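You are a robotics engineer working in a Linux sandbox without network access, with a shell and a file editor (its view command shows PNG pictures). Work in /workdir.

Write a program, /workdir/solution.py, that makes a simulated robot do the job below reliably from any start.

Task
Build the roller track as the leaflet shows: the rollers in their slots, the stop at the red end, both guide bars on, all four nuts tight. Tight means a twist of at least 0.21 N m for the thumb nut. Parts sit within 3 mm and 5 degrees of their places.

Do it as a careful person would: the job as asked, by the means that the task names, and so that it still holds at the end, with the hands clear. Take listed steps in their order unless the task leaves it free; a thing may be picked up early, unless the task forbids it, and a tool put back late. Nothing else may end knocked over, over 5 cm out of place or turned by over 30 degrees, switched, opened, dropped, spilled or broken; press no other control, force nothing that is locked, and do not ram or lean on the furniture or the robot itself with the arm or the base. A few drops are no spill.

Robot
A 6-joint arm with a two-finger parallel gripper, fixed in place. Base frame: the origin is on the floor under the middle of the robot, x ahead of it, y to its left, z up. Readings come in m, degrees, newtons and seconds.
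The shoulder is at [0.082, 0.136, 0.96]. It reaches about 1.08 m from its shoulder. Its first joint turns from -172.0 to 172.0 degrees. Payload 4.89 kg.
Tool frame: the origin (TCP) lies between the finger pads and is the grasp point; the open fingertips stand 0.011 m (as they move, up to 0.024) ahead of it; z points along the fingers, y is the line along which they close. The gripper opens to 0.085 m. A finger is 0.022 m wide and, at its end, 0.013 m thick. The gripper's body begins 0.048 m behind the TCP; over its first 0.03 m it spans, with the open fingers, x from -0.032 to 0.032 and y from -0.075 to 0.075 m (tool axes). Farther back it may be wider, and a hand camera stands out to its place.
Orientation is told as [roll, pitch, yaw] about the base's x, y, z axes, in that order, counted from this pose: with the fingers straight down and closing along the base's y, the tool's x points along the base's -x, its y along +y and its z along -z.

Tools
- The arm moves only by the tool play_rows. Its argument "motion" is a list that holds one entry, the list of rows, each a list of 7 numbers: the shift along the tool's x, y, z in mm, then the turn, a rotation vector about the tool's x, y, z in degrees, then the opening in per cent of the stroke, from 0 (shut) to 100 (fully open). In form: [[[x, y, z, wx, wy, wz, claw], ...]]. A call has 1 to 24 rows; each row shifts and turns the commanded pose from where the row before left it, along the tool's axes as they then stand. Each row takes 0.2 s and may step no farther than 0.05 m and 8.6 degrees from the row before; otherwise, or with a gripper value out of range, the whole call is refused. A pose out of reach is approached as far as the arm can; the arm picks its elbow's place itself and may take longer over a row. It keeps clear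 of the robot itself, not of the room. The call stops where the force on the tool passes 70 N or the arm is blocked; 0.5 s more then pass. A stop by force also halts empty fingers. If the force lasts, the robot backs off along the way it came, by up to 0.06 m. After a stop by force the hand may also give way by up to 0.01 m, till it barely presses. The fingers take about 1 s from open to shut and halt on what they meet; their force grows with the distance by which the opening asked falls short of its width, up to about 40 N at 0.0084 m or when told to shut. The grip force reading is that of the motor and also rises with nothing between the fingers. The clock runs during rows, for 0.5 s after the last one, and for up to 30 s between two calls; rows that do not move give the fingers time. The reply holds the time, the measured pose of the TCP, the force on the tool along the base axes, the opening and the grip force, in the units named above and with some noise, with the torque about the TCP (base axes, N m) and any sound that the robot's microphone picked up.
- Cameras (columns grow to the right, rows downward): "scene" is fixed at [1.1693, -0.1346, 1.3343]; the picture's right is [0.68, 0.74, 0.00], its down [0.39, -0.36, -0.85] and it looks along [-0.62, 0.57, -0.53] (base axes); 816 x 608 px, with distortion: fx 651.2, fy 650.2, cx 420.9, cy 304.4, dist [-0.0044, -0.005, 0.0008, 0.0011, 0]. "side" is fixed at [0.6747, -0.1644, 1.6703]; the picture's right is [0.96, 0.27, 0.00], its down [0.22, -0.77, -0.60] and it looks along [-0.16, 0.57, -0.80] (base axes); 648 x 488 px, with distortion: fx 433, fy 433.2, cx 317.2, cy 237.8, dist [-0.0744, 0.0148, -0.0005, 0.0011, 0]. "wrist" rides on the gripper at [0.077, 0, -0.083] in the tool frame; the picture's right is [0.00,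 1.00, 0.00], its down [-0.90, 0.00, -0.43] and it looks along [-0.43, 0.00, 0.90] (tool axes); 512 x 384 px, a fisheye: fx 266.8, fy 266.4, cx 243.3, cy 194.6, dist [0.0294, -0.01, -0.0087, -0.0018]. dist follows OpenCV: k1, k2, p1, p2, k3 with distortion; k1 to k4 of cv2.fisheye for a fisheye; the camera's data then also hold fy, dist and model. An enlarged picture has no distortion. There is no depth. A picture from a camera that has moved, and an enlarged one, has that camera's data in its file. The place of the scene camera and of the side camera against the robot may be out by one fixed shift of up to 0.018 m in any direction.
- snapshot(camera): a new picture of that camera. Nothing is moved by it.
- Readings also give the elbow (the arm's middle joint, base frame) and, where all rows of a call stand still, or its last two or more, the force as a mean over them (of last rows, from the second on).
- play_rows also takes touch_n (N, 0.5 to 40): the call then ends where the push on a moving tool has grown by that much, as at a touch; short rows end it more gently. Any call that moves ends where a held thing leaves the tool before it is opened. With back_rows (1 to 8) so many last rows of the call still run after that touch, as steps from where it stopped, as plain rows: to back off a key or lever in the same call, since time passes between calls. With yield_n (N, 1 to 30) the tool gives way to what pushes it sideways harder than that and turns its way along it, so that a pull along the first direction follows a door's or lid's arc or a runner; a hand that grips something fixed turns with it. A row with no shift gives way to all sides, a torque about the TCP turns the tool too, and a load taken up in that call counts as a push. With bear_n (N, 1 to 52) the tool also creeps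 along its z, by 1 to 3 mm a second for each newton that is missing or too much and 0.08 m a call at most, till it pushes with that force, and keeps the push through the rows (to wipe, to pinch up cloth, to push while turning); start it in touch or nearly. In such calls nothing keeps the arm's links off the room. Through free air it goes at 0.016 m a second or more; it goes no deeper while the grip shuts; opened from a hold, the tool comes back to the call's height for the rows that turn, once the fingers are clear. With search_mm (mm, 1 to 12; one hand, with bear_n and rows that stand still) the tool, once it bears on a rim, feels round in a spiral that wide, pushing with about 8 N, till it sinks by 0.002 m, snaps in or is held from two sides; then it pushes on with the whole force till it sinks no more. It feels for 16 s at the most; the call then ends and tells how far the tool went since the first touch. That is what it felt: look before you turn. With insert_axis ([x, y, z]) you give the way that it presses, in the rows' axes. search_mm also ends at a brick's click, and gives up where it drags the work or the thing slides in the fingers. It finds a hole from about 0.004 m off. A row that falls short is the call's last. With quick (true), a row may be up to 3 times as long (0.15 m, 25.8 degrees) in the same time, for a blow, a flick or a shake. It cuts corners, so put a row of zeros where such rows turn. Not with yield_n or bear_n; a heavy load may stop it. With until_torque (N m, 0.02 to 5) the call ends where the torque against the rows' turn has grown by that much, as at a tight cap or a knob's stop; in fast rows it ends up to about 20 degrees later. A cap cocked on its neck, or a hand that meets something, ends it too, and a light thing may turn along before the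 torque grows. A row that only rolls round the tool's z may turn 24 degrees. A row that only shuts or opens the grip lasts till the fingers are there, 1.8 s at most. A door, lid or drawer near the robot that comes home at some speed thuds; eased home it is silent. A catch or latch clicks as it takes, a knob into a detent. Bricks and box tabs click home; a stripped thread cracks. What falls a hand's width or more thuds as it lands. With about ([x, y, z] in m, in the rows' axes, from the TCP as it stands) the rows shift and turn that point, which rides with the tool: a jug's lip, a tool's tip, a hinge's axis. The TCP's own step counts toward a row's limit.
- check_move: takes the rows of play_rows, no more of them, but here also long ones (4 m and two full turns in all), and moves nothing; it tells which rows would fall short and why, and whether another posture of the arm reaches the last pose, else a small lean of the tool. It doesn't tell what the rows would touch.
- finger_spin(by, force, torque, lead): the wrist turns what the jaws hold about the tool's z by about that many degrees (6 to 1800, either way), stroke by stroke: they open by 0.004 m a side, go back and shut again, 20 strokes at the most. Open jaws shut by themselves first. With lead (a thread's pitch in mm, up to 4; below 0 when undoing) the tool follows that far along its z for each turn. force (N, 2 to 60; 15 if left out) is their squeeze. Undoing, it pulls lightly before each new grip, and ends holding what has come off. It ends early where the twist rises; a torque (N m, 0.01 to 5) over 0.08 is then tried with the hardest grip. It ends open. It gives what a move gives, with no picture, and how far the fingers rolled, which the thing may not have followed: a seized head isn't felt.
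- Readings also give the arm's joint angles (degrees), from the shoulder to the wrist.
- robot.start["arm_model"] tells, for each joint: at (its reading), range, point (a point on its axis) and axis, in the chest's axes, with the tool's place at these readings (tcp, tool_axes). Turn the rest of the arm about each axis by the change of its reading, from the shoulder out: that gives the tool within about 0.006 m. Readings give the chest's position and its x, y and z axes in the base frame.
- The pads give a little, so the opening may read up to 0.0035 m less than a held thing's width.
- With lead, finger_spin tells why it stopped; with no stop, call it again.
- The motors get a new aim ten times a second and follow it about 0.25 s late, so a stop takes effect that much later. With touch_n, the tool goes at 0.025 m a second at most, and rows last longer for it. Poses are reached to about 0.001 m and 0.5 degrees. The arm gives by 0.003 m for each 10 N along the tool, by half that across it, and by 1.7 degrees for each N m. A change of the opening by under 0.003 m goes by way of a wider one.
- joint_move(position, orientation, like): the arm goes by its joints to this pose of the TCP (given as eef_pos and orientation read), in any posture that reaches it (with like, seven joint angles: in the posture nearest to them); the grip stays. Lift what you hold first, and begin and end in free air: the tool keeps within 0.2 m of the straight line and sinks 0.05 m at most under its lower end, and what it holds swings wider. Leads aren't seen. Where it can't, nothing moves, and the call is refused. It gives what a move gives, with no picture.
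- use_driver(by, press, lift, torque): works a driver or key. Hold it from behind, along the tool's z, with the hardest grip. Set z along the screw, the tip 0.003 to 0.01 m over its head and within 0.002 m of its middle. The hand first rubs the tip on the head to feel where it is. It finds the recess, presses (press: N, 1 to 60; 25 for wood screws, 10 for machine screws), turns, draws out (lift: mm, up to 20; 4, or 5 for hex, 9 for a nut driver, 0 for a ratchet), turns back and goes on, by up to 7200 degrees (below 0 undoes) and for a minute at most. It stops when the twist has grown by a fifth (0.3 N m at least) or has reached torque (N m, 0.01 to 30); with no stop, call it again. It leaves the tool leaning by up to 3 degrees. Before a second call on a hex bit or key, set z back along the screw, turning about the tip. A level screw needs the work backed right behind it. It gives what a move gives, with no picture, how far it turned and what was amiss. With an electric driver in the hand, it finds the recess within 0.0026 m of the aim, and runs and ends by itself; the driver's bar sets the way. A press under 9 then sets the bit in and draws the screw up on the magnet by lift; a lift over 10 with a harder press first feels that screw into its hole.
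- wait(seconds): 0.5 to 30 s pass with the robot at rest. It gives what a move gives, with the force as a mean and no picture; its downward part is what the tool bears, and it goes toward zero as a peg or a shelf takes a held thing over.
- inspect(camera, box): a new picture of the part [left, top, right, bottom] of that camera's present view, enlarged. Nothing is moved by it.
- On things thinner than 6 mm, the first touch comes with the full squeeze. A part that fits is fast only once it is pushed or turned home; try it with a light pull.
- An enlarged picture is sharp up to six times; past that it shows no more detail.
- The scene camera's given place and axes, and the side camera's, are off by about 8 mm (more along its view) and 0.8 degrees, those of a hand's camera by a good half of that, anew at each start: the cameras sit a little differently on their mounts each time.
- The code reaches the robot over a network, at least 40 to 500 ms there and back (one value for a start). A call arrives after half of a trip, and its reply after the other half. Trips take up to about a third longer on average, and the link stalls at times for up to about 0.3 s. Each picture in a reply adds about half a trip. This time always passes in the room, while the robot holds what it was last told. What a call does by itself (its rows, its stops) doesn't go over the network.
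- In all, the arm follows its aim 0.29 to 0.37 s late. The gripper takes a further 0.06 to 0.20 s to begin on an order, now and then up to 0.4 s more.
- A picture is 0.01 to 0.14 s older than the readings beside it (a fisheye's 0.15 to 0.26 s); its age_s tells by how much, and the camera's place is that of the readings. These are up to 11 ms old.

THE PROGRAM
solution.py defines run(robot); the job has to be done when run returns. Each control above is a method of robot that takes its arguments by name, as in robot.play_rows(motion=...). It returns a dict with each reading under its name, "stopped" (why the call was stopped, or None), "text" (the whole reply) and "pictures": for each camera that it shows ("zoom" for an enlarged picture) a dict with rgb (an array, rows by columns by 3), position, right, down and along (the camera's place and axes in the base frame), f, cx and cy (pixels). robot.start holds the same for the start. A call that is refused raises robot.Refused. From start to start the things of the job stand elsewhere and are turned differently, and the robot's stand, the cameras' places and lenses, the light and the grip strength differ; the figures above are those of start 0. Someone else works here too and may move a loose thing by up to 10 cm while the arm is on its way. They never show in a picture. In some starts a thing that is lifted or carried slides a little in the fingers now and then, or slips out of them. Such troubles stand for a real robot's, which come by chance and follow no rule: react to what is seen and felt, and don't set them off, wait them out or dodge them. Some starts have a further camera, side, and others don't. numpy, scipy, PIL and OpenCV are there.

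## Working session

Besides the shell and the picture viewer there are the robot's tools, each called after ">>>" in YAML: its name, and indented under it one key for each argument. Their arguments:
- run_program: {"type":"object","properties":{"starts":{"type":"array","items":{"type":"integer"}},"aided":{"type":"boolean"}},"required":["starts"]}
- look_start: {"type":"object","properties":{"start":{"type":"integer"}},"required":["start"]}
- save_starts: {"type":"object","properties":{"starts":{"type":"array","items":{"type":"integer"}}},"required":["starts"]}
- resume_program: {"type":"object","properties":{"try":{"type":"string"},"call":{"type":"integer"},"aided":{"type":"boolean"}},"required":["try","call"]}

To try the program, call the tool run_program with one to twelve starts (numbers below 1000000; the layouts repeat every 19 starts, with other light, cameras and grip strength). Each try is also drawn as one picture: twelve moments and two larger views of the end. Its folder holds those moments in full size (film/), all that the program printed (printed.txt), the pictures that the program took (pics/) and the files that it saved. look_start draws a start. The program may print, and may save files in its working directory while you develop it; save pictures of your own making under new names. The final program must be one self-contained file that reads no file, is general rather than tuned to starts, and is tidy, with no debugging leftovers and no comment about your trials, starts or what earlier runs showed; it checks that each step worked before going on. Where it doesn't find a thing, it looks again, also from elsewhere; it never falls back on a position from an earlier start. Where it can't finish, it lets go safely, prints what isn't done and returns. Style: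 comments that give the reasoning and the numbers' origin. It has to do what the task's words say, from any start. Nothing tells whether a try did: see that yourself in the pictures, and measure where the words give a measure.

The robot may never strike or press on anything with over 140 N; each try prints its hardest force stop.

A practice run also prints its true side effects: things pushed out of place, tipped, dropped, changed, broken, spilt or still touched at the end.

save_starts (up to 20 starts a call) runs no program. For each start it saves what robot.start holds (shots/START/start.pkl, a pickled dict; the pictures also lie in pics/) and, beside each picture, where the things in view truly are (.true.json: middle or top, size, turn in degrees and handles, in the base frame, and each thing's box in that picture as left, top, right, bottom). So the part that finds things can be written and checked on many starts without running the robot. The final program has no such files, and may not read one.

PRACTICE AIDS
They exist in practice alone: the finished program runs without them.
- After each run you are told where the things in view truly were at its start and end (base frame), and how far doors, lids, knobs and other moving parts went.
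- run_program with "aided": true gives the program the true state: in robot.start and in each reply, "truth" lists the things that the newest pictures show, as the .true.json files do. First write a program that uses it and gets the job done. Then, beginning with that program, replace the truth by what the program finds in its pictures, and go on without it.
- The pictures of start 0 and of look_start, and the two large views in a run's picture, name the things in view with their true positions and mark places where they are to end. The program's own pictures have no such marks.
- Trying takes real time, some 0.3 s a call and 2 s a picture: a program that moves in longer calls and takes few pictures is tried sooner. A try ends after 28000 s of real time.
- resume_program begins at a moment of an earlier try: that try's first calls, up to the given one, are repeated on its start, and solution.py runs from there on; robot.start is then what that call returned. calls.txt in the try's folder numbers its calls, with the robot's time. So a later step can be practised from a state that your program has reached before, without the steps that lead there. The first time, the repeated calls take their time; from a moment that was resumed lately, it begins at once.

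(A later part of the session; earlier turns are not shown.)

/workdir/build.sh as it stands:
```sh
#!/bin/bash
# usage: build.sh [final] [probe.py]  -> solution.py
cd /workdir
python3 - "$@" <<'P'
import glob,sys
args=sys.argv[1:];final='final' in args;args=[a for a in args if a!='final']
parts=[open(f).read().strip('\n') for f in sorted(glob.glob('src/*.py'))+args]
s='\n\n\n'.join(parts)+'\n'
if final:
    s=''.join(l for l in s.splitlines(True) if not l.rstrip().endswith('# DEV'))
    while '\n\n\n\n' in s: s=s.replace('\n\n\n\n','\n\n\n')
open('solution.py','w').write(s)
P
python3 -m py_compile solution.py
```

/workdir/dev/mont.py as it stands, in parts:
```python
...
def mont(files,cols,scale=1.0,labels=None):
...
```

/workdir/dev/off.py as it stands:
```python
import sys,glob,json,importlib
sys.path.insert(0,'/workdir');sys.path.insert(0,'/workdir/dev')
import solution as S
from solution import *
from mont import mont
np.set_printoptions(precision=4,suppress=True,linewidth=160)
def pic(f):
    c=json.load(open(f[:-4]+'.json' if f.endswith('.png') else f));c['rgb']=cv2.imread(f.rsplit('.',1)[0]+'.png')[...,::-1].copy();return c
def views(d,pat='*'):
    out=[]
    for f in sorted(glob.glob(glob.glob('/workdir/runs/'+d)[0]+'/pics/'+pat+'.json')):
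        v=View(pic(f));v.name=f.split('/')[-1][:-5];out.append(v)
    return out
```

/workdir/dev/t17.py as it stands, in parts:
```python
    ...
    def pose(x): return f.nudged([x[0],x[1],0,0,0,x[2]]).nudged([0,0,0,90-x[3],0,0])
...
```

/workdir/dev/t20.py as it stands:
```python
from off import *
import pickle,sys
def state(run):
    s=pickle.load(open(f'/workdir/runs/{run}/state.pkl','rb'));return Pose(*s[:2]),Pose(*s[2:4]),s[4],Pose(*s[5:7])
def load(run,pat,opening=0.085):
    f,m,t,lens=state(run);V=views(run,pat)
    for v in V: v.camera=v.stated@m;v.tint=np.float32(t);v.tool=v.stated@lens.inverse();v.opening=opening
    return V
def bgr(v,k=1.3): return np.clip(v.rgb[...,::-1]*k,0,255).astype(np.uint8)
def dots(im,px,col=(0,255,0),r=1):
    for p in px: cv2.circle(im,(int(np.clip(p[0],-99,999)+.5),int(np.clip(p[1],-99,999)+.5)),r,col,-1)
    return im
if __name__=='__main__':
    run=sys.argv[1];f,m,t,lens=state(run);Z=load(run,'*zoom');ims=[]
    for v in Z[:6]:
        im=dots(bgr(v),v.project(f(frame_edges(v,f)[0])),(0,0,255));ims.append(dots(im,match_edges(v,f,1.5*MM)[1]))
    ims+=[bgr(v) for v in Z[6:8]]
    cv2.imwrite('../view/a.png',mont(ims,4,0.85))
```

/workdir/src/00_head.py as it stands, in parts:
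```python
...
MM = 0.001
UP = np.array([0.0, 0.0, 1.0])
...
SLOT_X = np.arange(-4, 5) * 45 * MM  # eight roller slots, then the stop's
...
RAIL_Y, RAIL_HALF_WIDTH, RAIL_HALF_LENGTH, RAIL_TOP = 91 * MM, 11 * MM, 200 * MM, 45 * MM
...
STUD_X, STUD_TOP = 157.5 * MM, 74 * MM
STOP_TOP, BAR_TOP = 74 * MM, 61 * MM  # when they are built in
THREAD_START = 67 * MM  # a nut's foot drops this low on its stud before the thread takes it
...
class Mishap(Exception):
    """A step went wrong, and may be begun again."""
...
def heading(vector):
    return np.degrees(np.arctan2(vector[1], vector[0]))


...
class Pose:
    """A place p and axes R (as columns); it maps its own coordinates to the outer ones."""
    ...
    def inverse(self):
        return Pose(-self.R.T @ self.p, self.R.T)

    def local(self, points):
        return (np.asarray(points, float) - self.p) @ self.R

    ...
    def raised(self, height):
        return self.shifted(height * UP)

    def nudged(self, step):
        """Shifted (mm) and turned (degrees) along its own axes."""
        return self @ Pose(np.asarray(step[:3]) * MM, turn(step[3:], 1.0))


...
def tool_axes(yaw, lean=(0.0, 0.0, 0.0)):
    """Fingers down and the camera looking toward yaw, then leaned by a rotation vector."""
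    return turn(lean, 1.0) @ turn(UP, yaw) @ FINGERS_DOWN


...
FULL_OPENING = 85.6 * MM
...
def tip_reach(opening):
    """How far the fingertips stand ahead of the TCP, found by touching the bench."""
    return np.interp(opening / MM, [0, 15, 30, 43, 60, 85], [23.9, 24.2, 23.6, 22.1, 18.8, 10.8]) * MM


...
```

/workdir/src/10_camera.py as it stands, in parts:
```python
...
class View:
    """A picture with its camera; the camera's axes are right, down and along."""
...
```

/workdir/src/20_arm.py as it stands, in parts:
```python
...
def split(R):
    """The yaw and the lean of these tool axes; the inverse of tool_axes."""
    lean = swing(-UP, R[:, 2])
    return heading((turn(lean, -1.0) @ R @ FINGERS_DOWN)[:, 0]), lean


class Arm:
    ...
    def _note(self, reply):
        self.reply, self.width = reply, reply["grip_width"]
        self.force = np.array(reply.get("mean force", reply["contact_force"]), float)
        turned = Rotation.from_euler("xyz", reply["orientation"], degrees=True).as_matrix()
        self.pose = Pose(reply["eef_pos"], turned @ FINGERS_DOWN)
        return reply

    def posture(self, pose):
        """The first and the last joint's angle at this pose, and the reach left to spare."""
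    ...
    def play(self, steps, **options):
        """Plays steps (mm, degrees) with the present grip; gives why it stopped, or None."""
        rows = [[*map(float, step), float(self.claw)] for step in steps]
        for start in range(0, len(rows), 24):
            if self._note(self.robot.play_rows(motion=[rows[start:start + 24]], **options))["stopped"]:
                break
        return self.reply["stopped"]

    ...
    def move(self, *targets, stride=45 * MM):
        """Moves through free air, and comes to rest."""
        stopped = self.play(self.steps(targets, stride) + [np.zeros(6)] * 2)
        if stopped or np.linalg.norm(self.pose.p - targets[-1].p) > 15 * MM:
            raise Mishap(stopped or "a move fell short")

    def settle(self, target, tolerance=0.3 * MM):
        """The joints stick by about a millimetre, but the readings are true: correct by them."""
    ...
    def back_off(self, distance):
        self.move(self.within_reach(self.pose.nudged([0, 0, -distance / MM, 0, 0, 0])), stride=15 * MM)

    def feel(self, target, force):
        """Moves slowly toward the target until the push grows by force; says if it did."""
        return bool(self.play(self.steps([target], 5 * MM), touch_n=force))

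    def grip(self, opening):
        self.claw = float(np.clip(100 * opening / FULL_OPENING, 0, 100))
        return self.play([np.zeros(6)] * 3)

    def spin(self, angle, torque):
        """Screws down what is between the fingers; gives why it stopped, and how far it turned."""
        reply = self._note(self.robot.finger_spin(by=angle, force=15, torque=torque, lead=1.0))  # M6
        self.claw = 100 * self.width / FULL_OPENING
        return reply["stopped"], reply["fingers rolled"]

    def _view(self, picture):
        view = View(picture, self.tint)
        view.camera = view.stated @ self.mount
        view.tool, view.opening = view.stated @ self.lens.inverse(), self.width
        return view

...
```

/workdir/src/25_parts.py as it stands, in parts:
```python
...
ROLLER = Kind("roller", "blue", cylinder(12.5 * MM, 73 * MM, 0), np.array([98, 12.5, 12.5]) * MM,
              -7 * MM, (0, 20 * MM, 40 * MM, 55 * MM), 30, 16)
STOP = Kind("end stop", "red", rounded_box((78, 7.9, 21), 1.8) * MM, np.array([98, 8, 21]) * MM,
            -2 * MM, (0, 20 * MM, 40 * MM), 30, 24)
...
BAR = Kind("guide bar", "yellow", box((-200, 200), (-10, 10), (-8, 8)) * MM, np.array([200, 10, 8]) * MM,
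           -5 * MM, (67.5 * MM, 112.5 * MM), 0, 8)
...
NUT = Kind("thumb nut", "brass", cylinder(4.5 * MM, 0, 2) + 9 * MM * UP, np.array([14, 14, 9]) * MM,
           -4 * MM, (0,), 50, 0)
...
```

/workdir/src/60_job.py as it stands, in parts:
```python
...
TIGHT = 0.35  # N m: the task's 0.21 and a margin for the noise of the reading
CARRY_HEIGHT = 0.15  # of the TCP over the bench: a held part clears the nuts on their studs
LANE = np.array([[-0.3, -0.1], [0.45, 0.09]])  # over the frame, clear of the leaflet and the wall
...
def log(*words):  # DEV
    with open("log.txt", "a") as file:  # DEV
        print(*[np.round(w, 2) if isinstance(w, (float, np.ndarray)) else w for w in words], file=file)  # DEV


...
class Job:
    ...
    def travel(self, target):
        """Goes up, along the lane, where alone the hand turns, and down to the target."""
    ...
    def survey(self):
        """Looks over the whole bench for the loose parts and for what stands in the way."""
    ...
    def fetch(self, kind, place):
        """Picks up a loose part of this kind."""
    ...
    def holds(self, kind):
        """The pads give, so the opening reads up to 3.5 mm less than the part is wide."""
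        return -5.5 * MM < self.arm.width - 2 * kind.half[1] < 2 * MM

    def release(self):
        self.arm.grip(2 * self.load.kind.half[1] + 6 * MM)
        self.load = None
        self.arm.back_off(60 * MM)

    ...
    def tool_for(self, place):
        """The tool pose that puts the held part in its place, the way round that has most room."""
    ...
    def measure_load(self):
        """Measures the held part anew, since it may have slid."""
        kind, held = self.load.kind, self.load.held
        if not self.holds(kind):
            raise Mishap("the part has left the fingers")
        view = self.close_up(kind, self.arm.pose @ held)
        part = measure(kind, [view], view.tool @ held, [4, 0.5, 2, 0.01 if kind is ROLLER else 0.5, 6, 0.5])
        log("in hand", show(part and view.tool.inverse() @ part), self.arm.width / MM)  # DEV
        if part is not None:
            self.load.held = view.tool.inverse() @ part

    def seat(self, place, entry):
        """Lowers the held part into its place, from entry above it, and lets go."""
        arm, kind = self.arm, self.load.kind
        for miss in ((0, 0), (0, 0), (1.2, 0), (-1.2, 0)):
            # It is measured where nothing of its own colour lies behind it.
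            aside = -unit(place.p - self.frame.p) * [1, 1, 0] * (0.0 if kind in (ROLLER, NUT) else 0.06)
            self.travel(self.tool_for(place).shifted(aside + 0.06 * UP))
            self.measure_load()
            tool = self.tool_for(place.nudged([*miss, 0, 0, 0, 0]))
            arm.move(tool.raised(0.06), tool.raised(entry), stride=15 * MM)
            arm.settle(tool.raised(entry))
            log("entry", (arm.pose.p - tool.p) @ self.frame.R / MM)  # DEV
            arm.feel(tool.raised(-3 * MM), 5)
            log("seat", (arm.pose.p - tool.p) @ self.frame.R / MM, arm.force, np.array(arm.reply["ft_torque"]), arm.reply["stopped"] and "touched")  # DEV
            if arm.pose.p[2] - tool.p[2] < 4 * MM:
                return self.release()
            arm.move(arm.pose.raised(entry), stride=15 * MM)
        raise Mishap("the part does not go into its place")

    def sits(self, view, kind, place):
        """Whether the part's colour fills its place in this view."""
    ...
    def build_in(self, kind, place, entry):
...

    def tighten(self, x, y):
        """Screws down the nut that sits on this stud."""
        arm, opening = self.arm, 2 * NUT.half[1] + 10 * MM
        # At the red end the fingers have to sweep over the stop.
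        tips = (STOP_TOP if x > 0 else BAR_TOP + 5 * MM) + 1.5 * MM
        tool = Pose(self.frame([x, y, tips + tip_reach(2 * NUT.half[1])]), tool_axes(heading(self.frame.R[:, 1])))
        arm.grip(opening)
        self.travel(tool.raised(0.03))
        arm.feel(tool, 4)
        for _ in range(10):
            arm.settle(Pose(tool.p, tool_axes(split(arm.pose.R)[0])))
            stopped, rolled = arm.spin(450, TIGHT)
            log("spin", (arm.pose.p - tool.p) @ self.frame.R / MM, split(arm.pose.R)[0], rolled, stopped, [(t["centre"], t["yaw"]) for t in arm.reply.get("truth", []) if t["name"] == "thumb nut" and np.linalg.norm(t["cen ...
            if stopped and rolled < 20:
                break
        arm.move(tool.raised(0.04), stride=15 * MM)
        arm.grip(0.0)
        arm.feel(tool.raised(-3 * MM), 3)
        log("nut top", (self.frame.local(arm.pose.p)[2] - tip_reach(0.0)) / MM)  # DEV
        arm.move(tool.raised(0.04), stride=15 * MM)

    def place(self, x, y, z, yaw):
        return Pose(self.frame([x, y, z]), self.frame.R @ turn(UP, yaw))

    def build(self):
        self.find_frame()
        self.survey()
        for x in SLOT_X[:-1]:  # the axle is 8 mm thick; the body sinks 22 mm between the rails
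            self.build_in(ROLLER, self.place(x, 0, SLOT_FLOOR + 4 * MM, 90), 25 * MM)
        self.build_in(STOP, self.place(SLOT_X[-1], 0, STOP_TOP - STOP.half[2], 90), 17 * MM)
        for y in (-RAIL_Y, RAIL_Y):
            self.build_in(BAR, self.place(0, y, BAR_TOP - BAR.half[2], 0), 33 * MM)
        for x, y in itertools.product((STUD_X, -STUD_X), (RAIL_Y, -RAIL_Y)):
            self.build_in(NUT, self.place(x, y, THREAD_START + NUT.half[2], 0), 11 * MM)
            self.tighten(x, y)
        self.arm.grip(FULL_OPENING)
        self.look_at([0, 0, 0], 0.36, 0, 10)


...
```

```bash
cd /workdir
grep -v "^ring\|^entry\|^spin" runs/020_start9/log.txt | tail -28 | cut -c1-150; grep "^spin" runs/020_start9/log.txt | tail -8 | cut -c1-150; grep -n -i "70 N\|force" runs/020_start5/calls.txt runs/020_start8/calls.txt | head; head -3 runs/020_start5/calls.txt; ls runs/020_start5
```

```text
nut top 79.23
locate thumb nut [235.5 210.3   9. ] [ 0.   0.  44.9] [235.4 210.4   9. ] [ 0.   0.  44.9]
near [234.7 211.1   9. ] [ 0.   0.  44.9] grasp [ 0.   0.  18.4] [-180.    0. -135.] 40.0
take: miss [1.29 1.29 1.42] [0.6 0.1 0.5] None
lifted [ 0.5 -0.  18.2] [ 179.8   -0.4 -134.8] 27.5 [-0.22 -0.04  0.23] [-0.01 -0.02  0.02]
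in hand [ 0.2 -0.1 18.2] [ 179.8   -0.4 -134.8] 27.5
seat [-0.37  0.27  2.6 ] [-0.7 -0.8 -0.4] [ 0.01 -0.05  0.01] touched
sits nut [-0.2  0.1  0. ] [0. 0. 0.]
nut top 79.13
locate thumb nut [282.8 287.9   9. ] [ 0.   0.  44.9] [282.7 287.8   9. ] [ 0.   0.  44.9]
near [282.4 288.7   9. ] [ 0.   0.  44.9] grasp [-3.6 -2.1 18. ] [ 180.   15. -150.] 40.0
take: miss [-0.62  0.45 -0.14] [-0.3 -0.5 -0.2] None
lifted [ 1.8  0.  18.7] [ 172.4  -12.9 -149. ] 27.8 [-0.39  0.17 -0.14] [-0.01 -0.03  0.01]
in hand [ 1.6 -0.2 18.8] [ 172.4  -12.9 -149. ] 27.8
seat [-0.24  0.51 -0.1 ] [ 1.  -0.3  0.7] [ 0.02 -0.06  0.04] touched
sits nut [-0.3  0.7  0. ] [0. 0. 0.]
nut top 79.13
locate thumb nut [385.8 137.6   9. ] [ 0.   0.  44.9] [385.8 137.6   9. ] [ 0.   0.  44.9]
near [385. 138.   9.] [ 0.   0.  44.9] grasp [ 0.   0.  18.4] [-180.    0. -135.] 40.0
take: miss [-0.04  2.01  1.52] [-0.2 -0.6 -0.1] None
lifted [-0.1 -0.  18.4] [ 1.798e+02 -1.000e-01 -1.347e+02] 27.3 [-0.22 -0.11  0.34] [-0.01  0.02  0.03]
in hand [-3.4 -0.1 18.4] [ 1.798e+02 -1.000e-01 -1.347e+02] 26.8
seat [-0.48 -0.67  2.8 ] [-0.3 -0.2  0.9] [-0.02 -0.01  0.01] touched
sits nut [ 5.8 -6.5  0. ] [0. 0. 0.]
survey [0, 0, 0, 0] end -0.54 [ 13.5 390.3 133.5] [64.  0. -3.]
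survey [0, 0, 0, 0] end -0.54 [ 13.4 390.6 133.5] [64.   0.  -3.2]
survey [0, 0, 0, 0] end -0.55 [ 13.4 390.7 133.5] [64.   0.  -3.3]
FAILED no loose thumb nut was found
spin [-0.6  -0.14  0.15] -8.0 319.0 the twist at the wrist rose to the torque asked for [([0.574, 0.266, 0.81], 132.0)]
spin [-0.53  0.06 -0.65] -44.9 450.0 None [([0.48, 0.618, 0.815], -126.0)]
spin [-0.95  0.06 -1.55] 44.9 450.0 None [([0.48, 0.618, 0.813], 147.0)]
spin [-0.17 -0.15 -0.25] -45.1 450.0 None [([0.48, 0.618, 0.812], 57.0)]
spin [-0.67  0.06 -0.65] 45.0 450.0 None [([0.48, 0.618, 0.811], -32.0)]
spin [-0.81  0.48 -0.95] 64.7 375.0 the twist at the wrist rose to the torque asked for [([0.48, 0.618, 0.81], -69.0)]
spin [-1.02 -0.15 -0.05] 41.3 199.0 the twist at the wrist rose to the torque asked for [([0.48, 0.618, 0.81], -64.0)]
spin [-0.6  -0.29 -0.15] 36.1 0.0 the twist at the wrist rose to the torque asked for [([0.48, 0.618, 0.81], -68.0)]
1 4.7 s play_rows
2 5.0 s snapshot
3 10.7 s play_rows
calls.txt
film
film.png
log.txt
pics
printed.txt
solution.py
state.pkl
```

```bash
cd /workdir && cat runs/020_start5/printed.txt | head -5; for s in 5 8; do echo == $s; grep "^spin" runs/020_start$s/log.txt | grep -v "450.0 None" | cut -c1-140; done; python3 - <<'E'
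import glob,re
def nums(s): return [float(x) for x in re.findall(r'-?\d+\.?\d*(?:e[-+]\d+)?',s)]
for f in sorted(glob.glob('runs/020_*/log.txt')):
    L=open(f).read().split('\n');out=[];nut=False
    for l in L:
        if l.startswith('locate'): nut='nut' in l
        if not nut: continue
        if l.startswith('lifted'): a=nums(l);out.append('\n   lean %2.0f:'%max(abs(180-abs(a[3])),abs(a[4])))
        if l.startswith('in hand') and 'None' not in l: b=nums(l);out.append(' d(%.1f %.1f)'%(b[0]-a[0],b[1]-a[1]))
        if l.startswith('seat'): b=nums(l);out.append('[%.1f %.1f|%.1f]'%tuple(b[:3]))
        if l.startswith('sits nut') and 'None' not in l: b=nums(l);out.append(' sits(%.1f %.1f)'%tuple(b[:2]))
    print(f[5:16],''.join(out))
E
```

```text
== 5
spin [ 0.2  -0.31  0.53] 19.0 379.0 the twist at the wrist rose to the torque asked for [([0.526, 0.289, 0.81], -113.0)]
spin [ 0.41  0.47 -0.07] 135.7 211.0 the twist at the wrist rose to the torque asked for [([0.526, 0.289, 0.81], -116.0)]
spin [0.34 0.54 0.03] 42.4 271.0 the twist at the wrist rose to the torque asked for [([0.526, 0.289, 0.81], -117.0)]
spin [0.83 0.47 0.43] -45.0 263.0 the twist at the wrist rose to the torque asked for [([0.526, 0.289, 0.81], -117.0)]
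spin [0.69 0.33 1.03] -46.9 0.0 the twist at the wrist rose to the torque asked for [([0.526, 0.289, 0.81], -117.0)]
spin [0.72 0.6  0.03] -5.9 392.0 the twist at the wrist rose to the torque asked for [([0.397, 0.16, 0.81], 165.0)]
spin [ 0.09  0.39 -0.27] -33.9 20.0 the twist at the wrist rose to the torque asked for [([0.397, 0.16, 0.81], 165.0)]
spin [0.44 0.46 3.93] 34.6 111.0 the force on the tool passed its limit at 70 N (the readings are from after the stop); the commanded pose i
spin [-2.6  -1.45  4.03] 34.6 0.0 the jaws are shut, and hold nothing [([0.397, 0.16, 0.81], 164.0)]
spin [0.39 0.48 0.13] 72.3 374.0 the twist at the wrist rose to the torque asked for [([0.303, 0.512, 0.81], -60.0)]
spin [0.04 0.27 0.13] -50.8 19.0 the twist at the wrist rose to the torque asked for [([0.303, 0.512, 0.81], -63.0)]
spin [ 0.42  0.62 -2.07] 71.0 368.0 the twist at the wrist rose to the torque asked for [([0.174, 0.383, 0.81], -123.0)]
spin [ 0.42 -0.23  0.53] 49.5 177.0 the twist at the wrist rose to the torque asked for [([0.174, 0.383, 0.81], -114.0)]
spin [ 0.64  0.26 -0.47] 44.0 0.0 the twist at the wrist rose to the torque asked for [([0.174, 0.383, 0.81], -120.0)]
== 8
spin [-0.38  0.07 -0.6 ] -9.2 378.0 the twist at the wrist rose to the torque asked for [([0.561, 0.324, 0.81], -170.0)]
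spin [0.05 0.21 0.8 ] 12.7 57.0 the twist at the wrist rose to the torque asked for [([0.561, 0.324, 0.81], -178.0)]
spin [-0.02  0.    0.7 ] -18.5 377.0 None [([0.561, 0.324, 0.81], 179.0)]
spin [0.33 0.21 0.4 ] 10.1 148.0 the twist at the wrist rose to the torque asked for [([0.561, 0.324, 0.81], 178.0)]
spin [-0.16 -0.56 -0.2 ] 2.1 141.0 the twist at the wrist rose to the torque asked for [([0.561, 0.324, 0.81], 177.0)]
spin [ 0.01  0.13 -0.9 ] 13.7 385.0 the twist at the wrist rose to the torque asked for [([0.432, 0.196, 0.81], 32.0)]
spin [0.08 0.06 0.8 ] -5.6 161.0 the twist at the wrist rose to the torque asked for [([0.432, 0.196, 0.81], 27.0)]
spin [-0.28  1.55  3.8 ] -56.9 284.0 the force on the tool passed its limit at 70 N (the readings are from after the stop); the commanded po
spin [-2.96 -1.    3.9 ] -56.9 0.0 the jaws are shut, and hold nothing [([0.432, 0.196, 0.81], 23.0)]
spin [ 0.1   0.59 -1.6 ] 73.9 373.0 the twist at the wrist rose to the torque asked for [([0.338, 0.547, 0.81], 92.0)]
spin [-0.11  0.23  0.4 ] -51.4 16.0 the twist at the wrist rose to the torque asked for [([0.338, 0.547, 0.81], 86.0)]
spin [-0.08 -0.2  -0.7 ] 11.4 398.0 the twist at the wrist rose to the torque asked for [([0.21, 0.418, 0.81], 9.0)]
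spin [-0.36 -0.34 -0.4 ] -7.1 16.0 the twist at the wrist rose to the torque asked for [([0.21, 0.418, 0.81], 9.0)]
020_start1/ 
   lean  0: d(0.6 0.2)[-0.1 0.0|-0.1] sits(-0.6 -0.2)
   lean  4: d(-0.1 0.1)[1.0 0.5|-0.5] sits(1.0 0.4)
   lean 18: d(0.4 0.2)[-0.2 0.6|6.3] d(0.4 0.2)[-0.7 -0.6|7.1] d(0.4 0.2)[-0.5 -0.1|-0.4] sits(0.3 -0.3)
   lean 40: d(0.1 0.2)[0.1 0.1|5.6] d(0.1 0.1)[0.6 -0.2|0.1] sits(0.3 -0.3)
020_start10 
   lean  0: d(-0.4 -0.0)[0.8 0.1|0.2] sits(0.9 0.0)
   lean  0: d(0.2 0.0)[0.9 0.2|-0.0] sits(0.6 0.1)
   lean  0: d(-0.1 0.1)[0.5 0.4|-0.1] sits(0.5 0.7)
   lean  0: d(0.7 0.2)[0.3 0.2|0.1] sits(0.2 0.6)
020_start3/ 
   lean  0: d(0.6 0.0)[-0.3 0.1|0.1] sits(0.1 0.6)
   lean  0: d(-0.3 -0.1)[-0.0 0.2|-0.1] sits(0.2 0.6)
   lean  0: d(-0.5 -0.1)[-0.0 -0.1|6.3] d(-0.5 -0.1)[-0.1 0.6|6.4] d(-0.5 -0.1)[-0.2 1.3|6.9] d(-0.6 0.0)[-0.1 0.5|-0.1] sits(-0.6 0.3)
   lean  0: d(-0.1 -0.1)[-0.9 0.3|-0.2] sits(-0.6 0.5)
020_start5/ 
   lean  5: d(0.5 0.0)[-0.8 0.4|-0.2] sits(-0.8 -0.3)
   lean  0: d(-0.2 0.0)[1.0 0.3|-0.5] sits(1.2 0.3)
   lean  0: d(0.2 0.0)[0.4 0.7|-0.3] sits(-0.0 0.3)
   lean  0: d(0.5 -0.1)[0.8 0.4|0.1] sits(0.1 0.6)
020_start6/ 
   lean  0: d(-0.2 -0.0)[0.6 -0.4|-0.1] sits(0.3 -0.1)
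   lean  0: d(0.0 0.2)[0.5 0.1|-0.2] sits(0.2 -0.2)
   lean  0: d(-0.1 0.1)[0.4 0.2|6.0] d(-0.1 0.1)[-0.3 0.5|-0.1] sits(0.0 0.0)
   lean  0: d(0.0 0.2)[-0.3 0.3|0.1] sits(0.3 0.2)
020_start7/ 
   lean  0: d(-0.4 0.0)[1.1 -0.5|-0.4] sits(0.1 -0.3)
   lean  0: d(0.6 0.1)[0.8 0.2|4.3] d(0.4 0.1)[0.7 0.5|6.2] d(0.4 0.1)[-0.3 0.4|5.6] d(0.4 0.1)[-0.0 -0.1|6.6]
   lean  0: d(0.6 0.2)[-0.3 -0.6|0.1] sits(-0.3 0.0)
   lean 45: d(-0.7 0.2)[0.5 -0.3|7.6] d(-0.7 0.2)[-0.3 0.0|6.6] d(-0.7 0.2)[0.1 0.2|6.7] d(-0.7 0.2)[-0.2 -0.8|7.1]
   lean 45: d(-1.0 0.1)[0.5 0.2|3.2] sits(-0.3 0.3)
   lean  0: d(0.2 0.0)[-0.6 0.1|6.4] d(0.2 0.0)[-0.2 -0.3|6.3] d(0.2 0.0)[-0.9 0.0|-0.1] sits(-0.1 0.3)
020_start8/ 
   lean  0: d(0.2 0.1)[0.6 -0.0|-0.2] sits(0.8 -0.2)
   lean  0: d(0.4 0.1)[-0.5 0.1|6.6] d(0.5 0.0)[0.2 0.4|0.1] sits(0.6 0.2)
   lean  0: d(-0.4 -0.2)[0.2 0.7|-0.4] sits(0.3 0.4)
   lean  0: d(0.0 0.0)[0.3 0.0|0.1] sits(0.5 0.5)
020_start9/ 
   lean  0: d(0.0 -0.1)[0.2 -0.5|-0.2] sits(0.2 0.1)
   lean  0: d(-0.3 -0.1)[-0.4 0.3|2.6] sits(-0.2 0.1)
   lean 13: d(-0.2 -0.2)[-0.2 0.5|-0.1] sits(-0.3 0.7)
   lean  0: d(-3.3 -0.1)[-0.5 -0.7|2.8] sits(5.8 -6.5)
```

```bash
cd /workdir/dev && cat > t23.py <<'E'
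from t20 import *
run='020_start9';Z=load(run,'*zoom',0.028);print([v.name for v in Z[-7:]])
ims=[bgr(v,1.8) for v in Z[-6:]]
cv2.imwrite('../view/a.png',mont(ims,6,0.6))
E
python3 t23.py
```

```text
['547_zoom', '617_zoom', '631_zoom', '641_zoom', '699_zoom', '714_zoom', '724_zoom']
```

View /workdir/view/a.png

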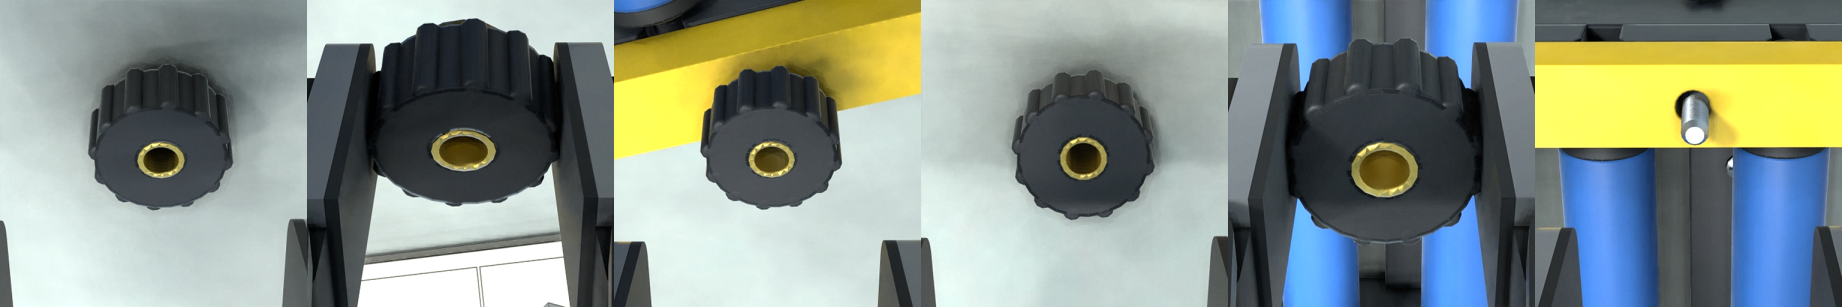

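```bash
cd /workdir
cat > dev/p_resume.py <<'E'
def resumed(robot, run, count, claw=100.0):
    import pickle
    s = pickle.load(open(f"/workdir/runs/{run}/state.pkl", "rb"))
    first = pickle.load(open(f"/workdir/shots/{int(run.split('start')[1]) % 19}/start.pkl", "rb"))
    class Wrapped:
        start = first
        def __getattr__(self, name): return getattr(robot, name)
    job = Job(Wrapped())
    arm = job.arm
    arm._note(robot.start); arm.claw = claw
    job.frame, arm.mount, arm.tint, arm.lens = Pose(*s[:2]), Pose(*s[2:4]), s[4], Pose(*s[5:7])
    arm.rim = View(robot.snapshot(camera="wrist")["pictures"]["wrist"])
    job.bench_end = -0.54
    places = [(ROLLER, job.place(x, 0, 0.036, 90)) for x in SLOT_X[:-1]] + [(STOP, job.place(0.18, 0, 0.053, 90))]
    places += [(BAR, job.place(0, y, 0.053, 0)) for y in (-RAIL_Y, RAIL_Y)]
    places += [(NUT, job.place(x, y, 0.076, 0)) for x, y in itertools.product((STUD_X, -STUD_X), (RAIL_Y, -RAIL_Y))]
    job.built = places[:count]
    job.places = places
    pickle.dump(s, open("state.pkl", "wb"))
    return job


def true_near(job, name, point, radius=0.05):
    reply = job.robot.snapshot(camera="wrist")
    return [(np.round(job.frame.local(t["centre"]) / MM).tolist(), t["yaw"], t["tilt"]) for t in reply.get("truth", [])
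            if t["name"] == name and np.linalg.norm(np.array(t["centre"]) - point) < radius]
E
cat > dev/p_t1.py <<'E'
def run(robot):
    job = resumed(robot, "020_start5", 11)
    arm = job.arm
    job.survey()
    for k, miss in ((11, (2.0, 1.0)), (13, (-1.0, -2.0))):
        place = job.places[k][1]
        x, y, _ = job.frame.local(place.p)
        job.fetch(NUT, place)
        job.travel(job.tool_for(place).raised(0.06))
        job.measure_load()
        tool = job.tool_for(place.nudged([*miss, 0, 0, 0, 0]))
        arm.move(tool.raised(0.011), stride=15 * MM)
        arm.settle(tool.raised(0.011))
        arm.feel(tool.raised(-3 * MM), 4)
        log("blocked", (arm.pose.p - tool.p) @ job.frame.R / MM, arm.reply["time_s"])
        arm.play([np.zeros(6)] * 3, bear_n=6, search_mm=3.5, insert_axis=[float(v) for v in -UP @ arm.pose.R])
        log("search", (arm.pose.p - tool.p) @ job.frame.R / MM, arm.force, arm.reply["text"][:900])
        job.release()
        log(true_near(job, "thumb nut", place.p))
        opening = 2 * NUT.half[1] + 10 * MM
        tips = (STOP_TOP if x > 0 else BAR_TOP + 5 * MM) + 1.5 * MM
        tool = Pose(job.frame([x, y, tips + tip_reach(2 * NUT.half[1])]), tool_axes(heading(job.frame.R[:, 1])))
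        arm.grip(opening)
        job.travel(tool.raised(0.03))
        arm.feel(tool, 4)
        for _ in range(8):
            arm.settle(Pose(tool.p, tool_axes(split(arm.pose.R)[0])))
            stopped, rolled = arm.spin(450, 0.08)
            log("spin", (arm.pose.p - tool.p) @ job.frame.R / MM, split(arm.pose.R)[0], rolled, stopped, true_near(job, "thumb nut", place.p))
            if stopped:
                break
        arm.grip(opening)
        arm.move(tool.raised(0.02))
        deep = Pose(job.frame([x, y, 0.064 + tip_reach(0.028)]), tool_axes(heading(job.frame.R[:, 1]) + 65))
        job.travel(deep.raised(0.03))
        arm.feel(deep, 4)
        arm.settle(deep)
        arm.grip(0.0)
        log("gripped", arm.width / MM, arm.force, np.array(arm.reply["ft_torque"]), true_near(job, "thumb nut", place.p))
        for i in range(16):
            arm.play([[0, 0, 0, 0, 0, 2.0], np.zeros(6), np.zeros(6)])
            log("turn", split(arm.pose.R)[0], arm.reply["ft_torque"][2], true_near(job, "thumb nut", place.p)[0][1])
            if abs(arm.reply["ft_torque"][2]) > 0.45:
                break
        arm.grip(opening)
        log("opened", true_near(job, "thumb nut", place.p))
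        arm.grip(0.0)
        log("regrip", arm.reply["ft_torque"][2], true_near(job, "thumb nut", place.p))
        for i in range(6):
            arm.play([[0, 0, 0, 0, 0, -1.5], np.zeros(6), np.zeros(6)])
            log("back", split(arm.pose.R)[0], arm.reply["ft_torque"][2], true_near(job, "thumb nut", place.p)[0][1])
        arm.play([[0, 0, 0, 0, 0, 1.0]] * 24, until_torque=0.35)
        log("until", split(arm.pose.R)[0], arm.reply["ft_torque"][2], true_near(job, "thumb nut", place.p)[0][1], arm.reply["stopped"])
        arm.grip(opening)
        arm.move(deep.raised(0.04), stride=15 * MM)
E
./build.sh dev/p_resume.py dev/p_t1.py; grep -n "finger_spin" runs/020_start5/calls.txt | head -1; grep -n "inspect" runs/020_start5/calls.txt | sed -n 41,47p
```

```text
407:407 763.1 s finger_spin
338:338 615.4 s inspect
348:348 632.4 s inspect
354:354 642.7 s inspect
373:373 675.0 s inspect
388:388 700.4 s inspect
398:398 715.8 s inspect
464:464 1111.2 s inspect
```

>>> resume_program:
  try: "020_start5"
  call: 348
  aided: true

```text
start 5: the program ran to its end; ended at 1381 s after 283 calls; force stops 0; side effects: none; picture: runs/021_start5/film.png
truly, at the start (base frame, m): track roller middle [0.039, 0.694, 0.752], turned 126.0 degrees; track roller middle [0.09, 0.596, 0.766], turned -45.0 degrees; track roller middle [0.129, 0.557, 0.766], turned -45.0 degrees; track roller middle [0.169, 0.517, 0.766], turned -45.0 degrees; track roller middle [0.573, 0.134, 0.766], turned -53.0 degrees; track roller middle [0.607, 0.089, 0.766], turned -53.0 degrees; track roller middle [0.641, 0.045, 0.766], turned -53.0 degrees; track roller middle [0.674, 0.0, 0.766], turned -53.0 degrees; end stop middle [0.273, 0.806, 0.761], turned 167.0 degrees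; guide bar middle [0.449, 0.553, 0.748], turned -44.0 degrees; guide bar middle [0.421, 0.462, 0.748], turned -45.0 degrees; thumb nut middle [0.708, 0.3, 0.749], turned -27.0 degrees; thumb nut middle [0.728, 0.183, 0.749], turned -90.0 degrees; thumb nut middle [0.632, 0.37, 0.749], turned -68.0 degrees; thumb nut middle [0.777, 0.248, 0.749], turned -88.0 degrees; roller holder middle [0.109, 0.576, 0.755], turned -45.0 degrees
truly, at the end (base frame, m): track roller middle [0.445, 0.24, 0.776], turned 135.0 degrees; track roller middle [0.286, 0.4, 0.776], turned -45.0 degrees; track roller middle [0.253, 0.431, 0.776], turned -45.0 degrees; track roller middle [0.222, 0.462, 0.776], turned -45.0 degrees; track roller middle [0.317, 0.368, 0.776], turned -45.0 degrees; track roller middle [0.349, 0.336, 0.776], turned -45.0 degrees; track roller middle [0.381, 0.303, 0.776], turned -45.0 degrees; track roller middle [0.413, 0.272, 0.776], turned -45.0 degrees; end stop middle [0.477, 0.208, 0.793], turned 135.0 degrees; guide bar middle [0.285, 0.272, 0.793], turned -45.0 degrees; guide bar middle [0.414, 0.4, 0.793], turned -45.0 degrees; thumb nut middle [0.303, 0.512, 0.81], turned -53.0 degrees; thumb nut middle [0.728, 0.183, 0.749], turned -90.0 degrees; thumb nut middle [0.526, 0.289, 0.81], turned -121.0 degrees; thumb nut middle [0.777, 0.248, 0.749], turned -88.0 degrees; roller holder middle [0.109, 0.576, 0.755], turned -45.0 degrees
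```

```bash
cd /workdir && grep -v "^ring\|^locate\|^near\|^take\|^lifted\|^in hand" runs/021_start5/log.txt | awk '/^turn|^back/{printf "%s %s %s %s | ", substr($1,1,1),$2,$3,$4; next}{print}' | cut -c1-520
```

```text
survey [0, 0, 0, 4] end -0.54 [-79.9 350.6 133.5] [64.  0. -5.]
empty 0.2
blocked [0.01 0.33 6.5 ] 732.7
search [-1.62 -0.45 -0.7 ] [-1.12 -0.5   4.28] time_s: 736.9
eef_pos: [0.5262, 0.2886, 0.8329]
orientation: [0.4, -4.9, 120.4]
contact_force: [-0.7, 0.2, 0.3]
mean force: [-1.12, -0.5, 4.28]
ft_torque: [0.02, 0.0, -0.01]
grip_width: 0.0277
finger_force: 28.6
joint angles: [15.5, 21.7, 0.0, 113.5, 133.6, 85.4, -105.0]
elbow: [0.2119, 0.0499, 1.3551]
joints allow a turn about the tool's z of: [280.0, -70.0]
the tool went since the first touch: [-0.0018, 0.0005, -0.0072]
chest position: [0.0, -0.0001, 0.96]
chest axes: [[1.0, 0.0, 0.0], [0.0, 1.0, 0.0], [0.0, 0.0, 1.0]]
stopped in row 3: it sank and bears again, or is held from two sides; the commanded pose is now the measured one
[([158.0, 92.0, 76.0], -98.0, 0)]
spin [ 1.26  0.33 -1.17] -45.0 450.0 None [([158.0, 92.0, 75.0], 172.0, 0)]
spin [ 0.76  0.26 -1.47] -75.0 450.0 None [([158.0, 92.0, 73.0], 84.0, 0)]
spin [0.27 0.47 0.43] 14.5 450.0 None [([158.0, 92.0, 72.0], -6.0, 0)]
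spin [ 0.48  0.11 -0.07] -75.8 450.0 None [([158.0, 92.0, 71.0], -95.0, 0)]
spin [0.48 0.68 0.03] -24.6 365.0 the twist at the wrist rose to the torque asked for [([158.0, 92.0, 70.0], -99.0, 0)]
gripped 27.8 [ 3.55  1.47 -0.17] [ 0.05 -0.06 -0.02] [([158.0, 92.0, 70.0], -99.0, 0)]
t 108.2 0.08 -101.0 | t 106.2 0.0 -102.0 | t 104.3 0.07 -104.0 | t 102.3 0.09 -106.0 | t 100.4 0.15 -108.0 | t 98.5 0.1 -109.0 | t 96.4 0.08 -111.0 | t 94.5 0.12 -111.0 | t 92.5 0.08 -111.0 | t 90.4 0.09 -111.0 | t 88.3 0.01 -111.0 | t 86.5 0.08 -112.0 | t 84.6 0.13 -112.0 | t 82.6 0.18 -114.0 | t 80.4 0.19 -115.0 | t 78.5 0.18 -117.0 | opened [([158.0, 92.0, 70.0], -117.0, 0)]
regrip -0.07 [([158.0, 92.0, 70.0], -117.0, 0)]
b 79.4 -0.15 -116.0 | b 80.8 -0.09 -115.0 | b 82.2 -0.1 -113.0 | b 83.6 -0.1 -112.0 | b 85.4 -0.14 -111.0 | b 86.8 -0.04 -109.0 | until 72.6 -0.26 -122.0 stopped in row 17: the torque grew by the amount asked; the commanded pose is now the measured one
blocked [ 0.54 -0.17  7.1 ] 1073.9
search [1.24 2.37 0.1 ] [-0.37  0.02  4.79] time_s: 1079.0
eef_pos: [0.3026, 0.5129, 0.8333]
orientation: [0.1, -0.4, 104.9]
contact_force: [0.5, 1.2, 0.3]
mean force: [-0.37, 0.02, 4.79]
ft_torque: [0.07, 0.02, -0.02]
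grip_width: 0.0272
finger_force: 29.1
joint angles: [50.9, 23.6, 0.0, 110.7, 134.5, 89.6, -54.0]
elbow: [0.1625, 0.1364, 1.3508]
joints allow a turn about the tool's z of: [230.0, -120.0]
the tool went since the first touch: [0.0023, 0.0013, -0.007]
chest position: [0.0, -0.0001, 0.96]
chest axes: [[1.0, 0.0, 0.0], [0.0, 1.0, 0.0], [0.0, 0.0, 1.0]]
stopped in row 3: it sank and bears again, or is held from two sides; the commanded pose is now the measured one
[([-157.0, 92.0, 76.0], -28.0, 0)]
spin [ 0.6   0.13 -0.97] -44.4 450.0 None [([-157.0, 92.0, 75.0], -118.0, 0)]
spin [ 0.53  1.05 -1.57] 45.2 450.0 None [([-157.0, 92.0, 73.0], 151.0, 0)]
spin [ 0.75  0.27 -0.77] -44.7 450.0 None [([-157.0, 92.0, 72.0], 61.0, 0)]
spin [ 0.11  0.77 -0.97] 45.6 450.0 None [([-157.0, 92.0, 71.0], -29.0, 0)]
spin [ 0.67  0.2  -1.67] 46.8 351.0 the twist at the wrist rose to the torque asked for [([-157.0, 92.0, 70.0], -29.0, 0)]
gripped 27.1 [-1.26 -0.48  0.11] [ 0.01  0.02 -0.02] [([-157.0, 92.0, 70.0], -29.0, 0)]
t 108.0 0.06 -31.0 | t 106.0 0.05 -33.0 | t 104.1 0.04 -34.0 | t 102.1 0.07 -36.0 | t 100.2 0.11 -38.0 | t 98.3 0.08 -40.0 | t 96.2 0.13 -42.0 | t 94.3 0.16 -43.0 | t 92.4 0.1 -45.0 | t 90.4 0.16 -46.0 | t 88.4 0.17 -48.0 | t 86.5 0.05 -50.0 | t 84.3 0.21 -52.0 | t 82.4 0.18 -53.0 | t 80.5 0.24 -55.0 | t 78.5 0.3 -56.0 | opened [([-157.0, 92.0, 70.0], -56.0, 0)]
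regrip 0.01 [([-157.0, 92.0, 70.0], -56.0, 0)]
b 79.2 -0.19 -56.0 | b 80.5 -0.12 -55.0 | b 82.1 -0.21 -54.0 | b 83.5 -0.1 -53.0 | b 85.0 -0.26 -52.0 | b 86.7 -0.14 -50.0 | until 80.8 -0.13 -53.0 stopped in row 8: the torque grew by the amount asked; the commanded pose is now the measured one
```

```bash
cd /workdir && tail -2 runs/021_start5/calls.txt; cat > dev/p_t2.py <<'E'
def run(robot):
    job = resumed(robot, "020_start5", 11, 44.0)
    arm = job.arm
    opening = 0.038
    for k in (13, 11):
        place = job.places[k][1]
        x, y, _ = job.frame.local(place.p)
        deep = Pose(job.frame([x, y, 0.064 + tip_reach(0.028)]), tool_axes(heading(job.frame.R[:, 1]) + 75))
        job.travel(deep.raised(0.03))
        arm.feel(deep, 4)
        arm.settle(deep)
        zero = [robot.wait(seconds=0.5)["ft_torque"][2] for _ in range(10)]
        log("zero", float(np.mean(zero)), float(np.std(zero)))
        arm.grip(0.0)
        for i in range(18):
            arm.play([[0, 0, 0, 0, 0, 2.0]] * 2)
            first = arm.reply["ft_torque"][2]
            more = [robot.wait(seconds=0.5)["ft_torque"][2] for _ in range(4)]
            log("turn", round(split(arm.pose.R)[0]), first, float(np.mean(more)), true_near(job, "thumb nut", place.p)[0][1], round(arm.width / MM, 1), [l for l in arm.reply["text"].split("\n") if "sound" in l or "crack" in l])
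        arm.grip(opening)
        log("opened", true_near(job, "thumb nut", place.p))
        arm.move(deep.raised(0.04), stride=15 * MM)
E
./build.sh dev/p_resume.py dev/p_t2.py
```

```text
630 1379.0 s play_rows
631 1381.0 s play_rows
```

>>> resume_program:
  try: "021_start5"
  call: 631
  aided: true

```text
start 5: the program crashed; ended at 1238 s after 25 calls; force stops 0; side effects: none; picture: runs/022_start5/film.png
truly, at the start (base frame, m): track roller middle [0.039, 0.694, 0.752], turned 126.0 degrees; track roller middle [0.09, 0.596, 0.766], turned -45.0 degrees; track roller middle [0.129, 0.557, 0.766], turned -45.0 degrees; track roller middle [0.169, 0.517, 0.766], turned -45.0 degrees; track roller middle [0.573, 0.134, 0.766], turned -53.0 degrees; track roller middle [0.607, 0.089, 0.766], turned -53.0 degrees; track roller middle [0.641, 0.045, 0.766], turned -53.0 degrees; track roller middle [0.674, 0.0, 0.766], turned -53.0 degrees; end stop middle [0.273, 0.806, 0.761], turned 167.0 degrees; guide bar middle [0.449, 0.553, 0.748], turned -44.0 degrees; guide bar middle [0.421, 0.462, 0.748], turned -45.0 degrees; thumb nut middle [0.708, 0.3, 0.749], turned -27.0 degrees; thumb nut middle [0.728, 0.183, 0.749], turned -90.0 degrees; thumb nut middle [0.632, 0.37, 0.749], turned -68.0 degrees; thumb nut middle [0.777, 0.248, 0.749], turned -88.0 degrees; roller holder middle [0.109, 0.576, 0.755], turned -45.0 degrees
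truly, at the end (base frame, m): track roller middle [0.445, 0.24, 0.776], turned 135.0 degrees; track roller middle [0.286, 0.4, 0.776], turned -45.0 degrees; track roller middle [0.255, 0.432, 0.776], turned -45.0 degrees; track roller middle [0.221, 0.463, 0.776], turned -45.0 degrees; track roller middle [0.317, 0.368, 0.776], turned -45.0 degrees; track roller middle [0.349, 0.336, 0.776], turned -45.0 degrees; track roller middle [0.381, 0.303, 0.776], turned -45.0 degrees; track roller middle [0.413, 0.272, 0.776], turned -45.0 degrees; end stop middle [0.476, 0.208, 0.793], turned 135.0 degrees; guide bar middle [0.285, 0.272, 0.793], turned -45.0 degrees; guide bar middle [0.414, 0.4, 0.793], turned -45.0 degrees; thumb nut middle [0.708, 0.3, 0.749], turned -27.0 degrees; thumb nut middle [0.728, 0.183, 0.749], turned -90.0 degrees; thumb nut middle [0.526, 0.289, 0.811], turned 178.0 degrees; thumb nut middle [0.777, 0.248, 0.749], turned -88.0 degrees; roller holder middle [0.109, 0.576, 0.755], turned -45.0 degrees
Traceback (most recent call last):
  File "solution.py", line 1408, in run
    log("turn", round(split(arm.pose.R)[0]), first, float(np.mean(more)), true_near(job, "thumb nut", place.p)[0][1], round(arm.width / MM, 1), [l for l in arm.reply["text"].split("\n") if "sound" in l or "crack" in l])
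                                                                          ~~~~~~~~~~~~~~~~~~~~~~~~~~~~~~~~~~~~^^^
IndexError: list index out of range
```

```bash
cd /workdir && cat runs/022_start5/log.txt | cut -c1-120
```

```text
zero -0.01 0.03
```

```bash
cd /workdir && python3 - <<'E'
p='src/60_job.py';s=open(p).read()
def rep(a,b):
    global s
    assert s.count(a)==1,a
    s=s.replace(a,b)
i=s.index('    def tighten(self');j=s.index('    def place(self')
s=s[:i]+'''    def over_stud(self, place, tips, yaw):
        """The tool upright round a nut, its tips at this height; yaw 0 shuts along the frame."""
        x, y, _ = self.frame.local(place.p)
        point = self.frame([x, y, tips + tip_reach(2 * NUT.half[1])])
        tools = [Pose(point, tool_axes(heading(self.frame.R[:, 1]) + yaw + half)) for half in (0, 180)]
        return min(tools, key=lambda tool: abs(self.arm.posture(tool)[1]))

    def come_down(self, tool):
        """Lowers the open fingers round the nut on a stud."""
        self.arm.grip(NUT_OPENING)
        self.travel(tool.raised(0.03))
        self.arm.feel(tool, 4)
        if self.arm.pose.p[2] - tool.p[2] > 3 * MM:
            raise Mishap("the fingers do not go round the nut")
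        self.arm.settle(tool)

    def run_down(self, place):
        """Spins a nut down until it meets the bar; that takes about six turns."""
        arm = self.arm
        near_stop = self.frame.local(place.p)[0] > 0  # there the fingers sweep over the stop
        tool = self.over_stud(place, (STOP_TOP if near_stop else BAR_TOP + 5 * MM) + 1.5 * MM, 0)
        self.come_down(tool)
        for _ in range(8):  # in stages, since the tool follows the thread down
            stopped = arm.spin(450)
            log("spin", (arm.pose.p - tool.p) @ self.frame.R / MM, split(arm.pose.R)[0], arm.reply["fingers rolled"], stopped, self.true_nut(place))  # DEV
            if stopped:
                break
            arm.settle(Pose(tool.p, tool_axes(split(arm.pose.R)[0])))
        arm.grip(NUT_OPENING)
        arm.back_off(30 * MM)

    def true_nut(self, place):  # DEV
        return [(t["centre"][2], t["yaw"]) for t in self.arm.reply.get("truth", []) if t["name"] == "thumb nut" and np.linalg.norm(t["centre"] - place.p) < 0.05]  # DEV

    def turn_tight(self, place):
        """Turns a nut on with a deep, hard grip, through the sector that the stop leaves free.

        finger_spin's own stop is too quick to trust: the twist is read here with the hand at rest.
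        """
        arm = self.arm
        tool = self.over_stud(place, BAR_TOP + 3 * MM, 45 * np.sign(self.frame.local(place.p)[1]) + 30)
        self.come_down(tool)
        idle, twist = arm.twist(), 0.0
        arm.grip(0.0)
        if not self.holds(NUT):
            raise Mishap("the nut is not on its stud")
        for _ in range(15):  # the twist grows by about 0.01 N m a degree
            arm.play([[0, 0, 0, 0, 0, 2]] * 2)
            twist = arm.twist() - idle
            log("turn", round(split(arm.pose.R)[0]), twist, arm.width / MM, self.robot.snapshot(camera="wrist") and self.true_nut(place) if CURVE else "")  # DEV
            if twist > TIGHT:
                break
        arm.grip(NUT_OPENING)
        arm.back_off(30 * MM)
        return twist

    def nut_top(self, place):
        """How high the top of a nut is, by touch."""
        tool = self.over_stud(place, BAR_TOP + 2 * NUT.half[2], 0)
        self.arm.grip(0.0)
        self.travel(tool.raised(0.02))
        self.arm.feel(tool.raised(-3 * MM), 3)
        top = self.frame.local(self.arm.pose.p)[2] - tip_reach(0.0)
        self.arm.back_off(30 * MM)
        log("nut top", top / MM)  # DEV
        return top

    def tighten(self, place):
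        self.run_down(place)
        twist = self.turn_tight(place)
        self.nut_top(place)

'''+s[j:]
rep('''            self.build_in(NUT, self.place(x, y, THREAD_START + NUT.half[2], 0), 11 * MM)
            self.tighten(x, y)
''','''            self.build_in(NUT, self.place(x, y, THREAD_START + NUT.half[2], 0), 11 * MM)
            self.tighten(self.built[-1][1])
''')
rep('''CARRY_HEIGHT =''','''CURVE = False  # DEV
NUT_OPENING = 2 * NUT.half[1] + 10 * MM
CARRY_HEIGHT =''')
rep('''            if arm.pose.p[2] - tool.p[2] < 4 * MM:
                return self.release()
''','''            if kind is NUT and arm.pose.p[2] - tool.p[2] > 1.5 * MM:  # its bore has 1 mm of play
                arm.search(3.5 * MM)
                log("search", (arm.pose.p - tool.p) @ self.frame.R / MM, arm.force, arm.reply["stopped"])  # DEV
            if arm.pose.p[2] - tool.p[2] < (1.5 if kind is NUT else 4) * MM:
                return self.release()
''')
rep('''        if part is not None:
            self.load.held = view.tool.inverse() @ part
''','''        if kind is NUT and (part is None or np.linalg.norm(view.tool.local(part.p) - held.p) > 1.6 * MM):
            raise Mishap("the nut has slid, and its ring does not tell which way")
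        if part is not None:
            self.load.held = view.tool.inverse() @ part
''')
open(p,'w').write(s)
p='src/20_arm.py';s=open(p).read()
i=s.index('    def spin(self');j=s.index('    def _view')
s=s[:i]+'''    def search(self, radius):
        """Bears down on the rim of a hole, and feels round for the hole."""
        self.play([np.zeros(6)] * 3, bear_n=6, search_mm=radius / MM, insert_axis=(-UP @ self.pose.R).tolist())

    def spin(self, angle):
        """Screws an M6 nut down with a light grip; gives why it stopped early, or None."""
        self._note(self.robot.finger_spin(by=angle, force=15, torque=0.08, lead=1.0))
        self.claw = 100 * self.width / FULL_OPENING
        return self.reply["stopped"]

    def twist(self):
        """The upright torque on the tool; one reading alone scatters by 0.03 N m."""
        return float(np.mean([self._note(self.robot.wait(seconds=0.5))["ft_torque"][2] for _ in range(4)]))

'''+s[j:]
rep('''        self.reply, self.width = reply, reply["grip_width"]
''','''        self.reply, self.width = reply, reply["grip_width"]
        if "passed its limit" in (reply.get("stopped") or ""):  # DEV
            import traceback  # DEV
            log("FORCE", [f.name for f in traceback.extract_stack()[-6:]], reply["time_s"])  # DEV
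''')
open(p,'w').write(s)
E
cat > dev/p_t2.py <<'E'
TIGHT = 0.8
CURVE = True
def true_nut(self, place):
    return true_near(self, "thumb nut", place.p)
Job.true_nut = true_nut
def run(robot):
    job = resumed(robot, "020_start5", 11)
    job.survey()
    for k in (12, 11):
        place = job.places[k][1]
        job.build_in(NUT, place, 11 * MM)
        job.tighten(place)
        job.turn_tight(place)
        job.nut_top(place)
E
./build.sh dev/p_resume.py dev/p_t2.py
```

```text
(no output)
```

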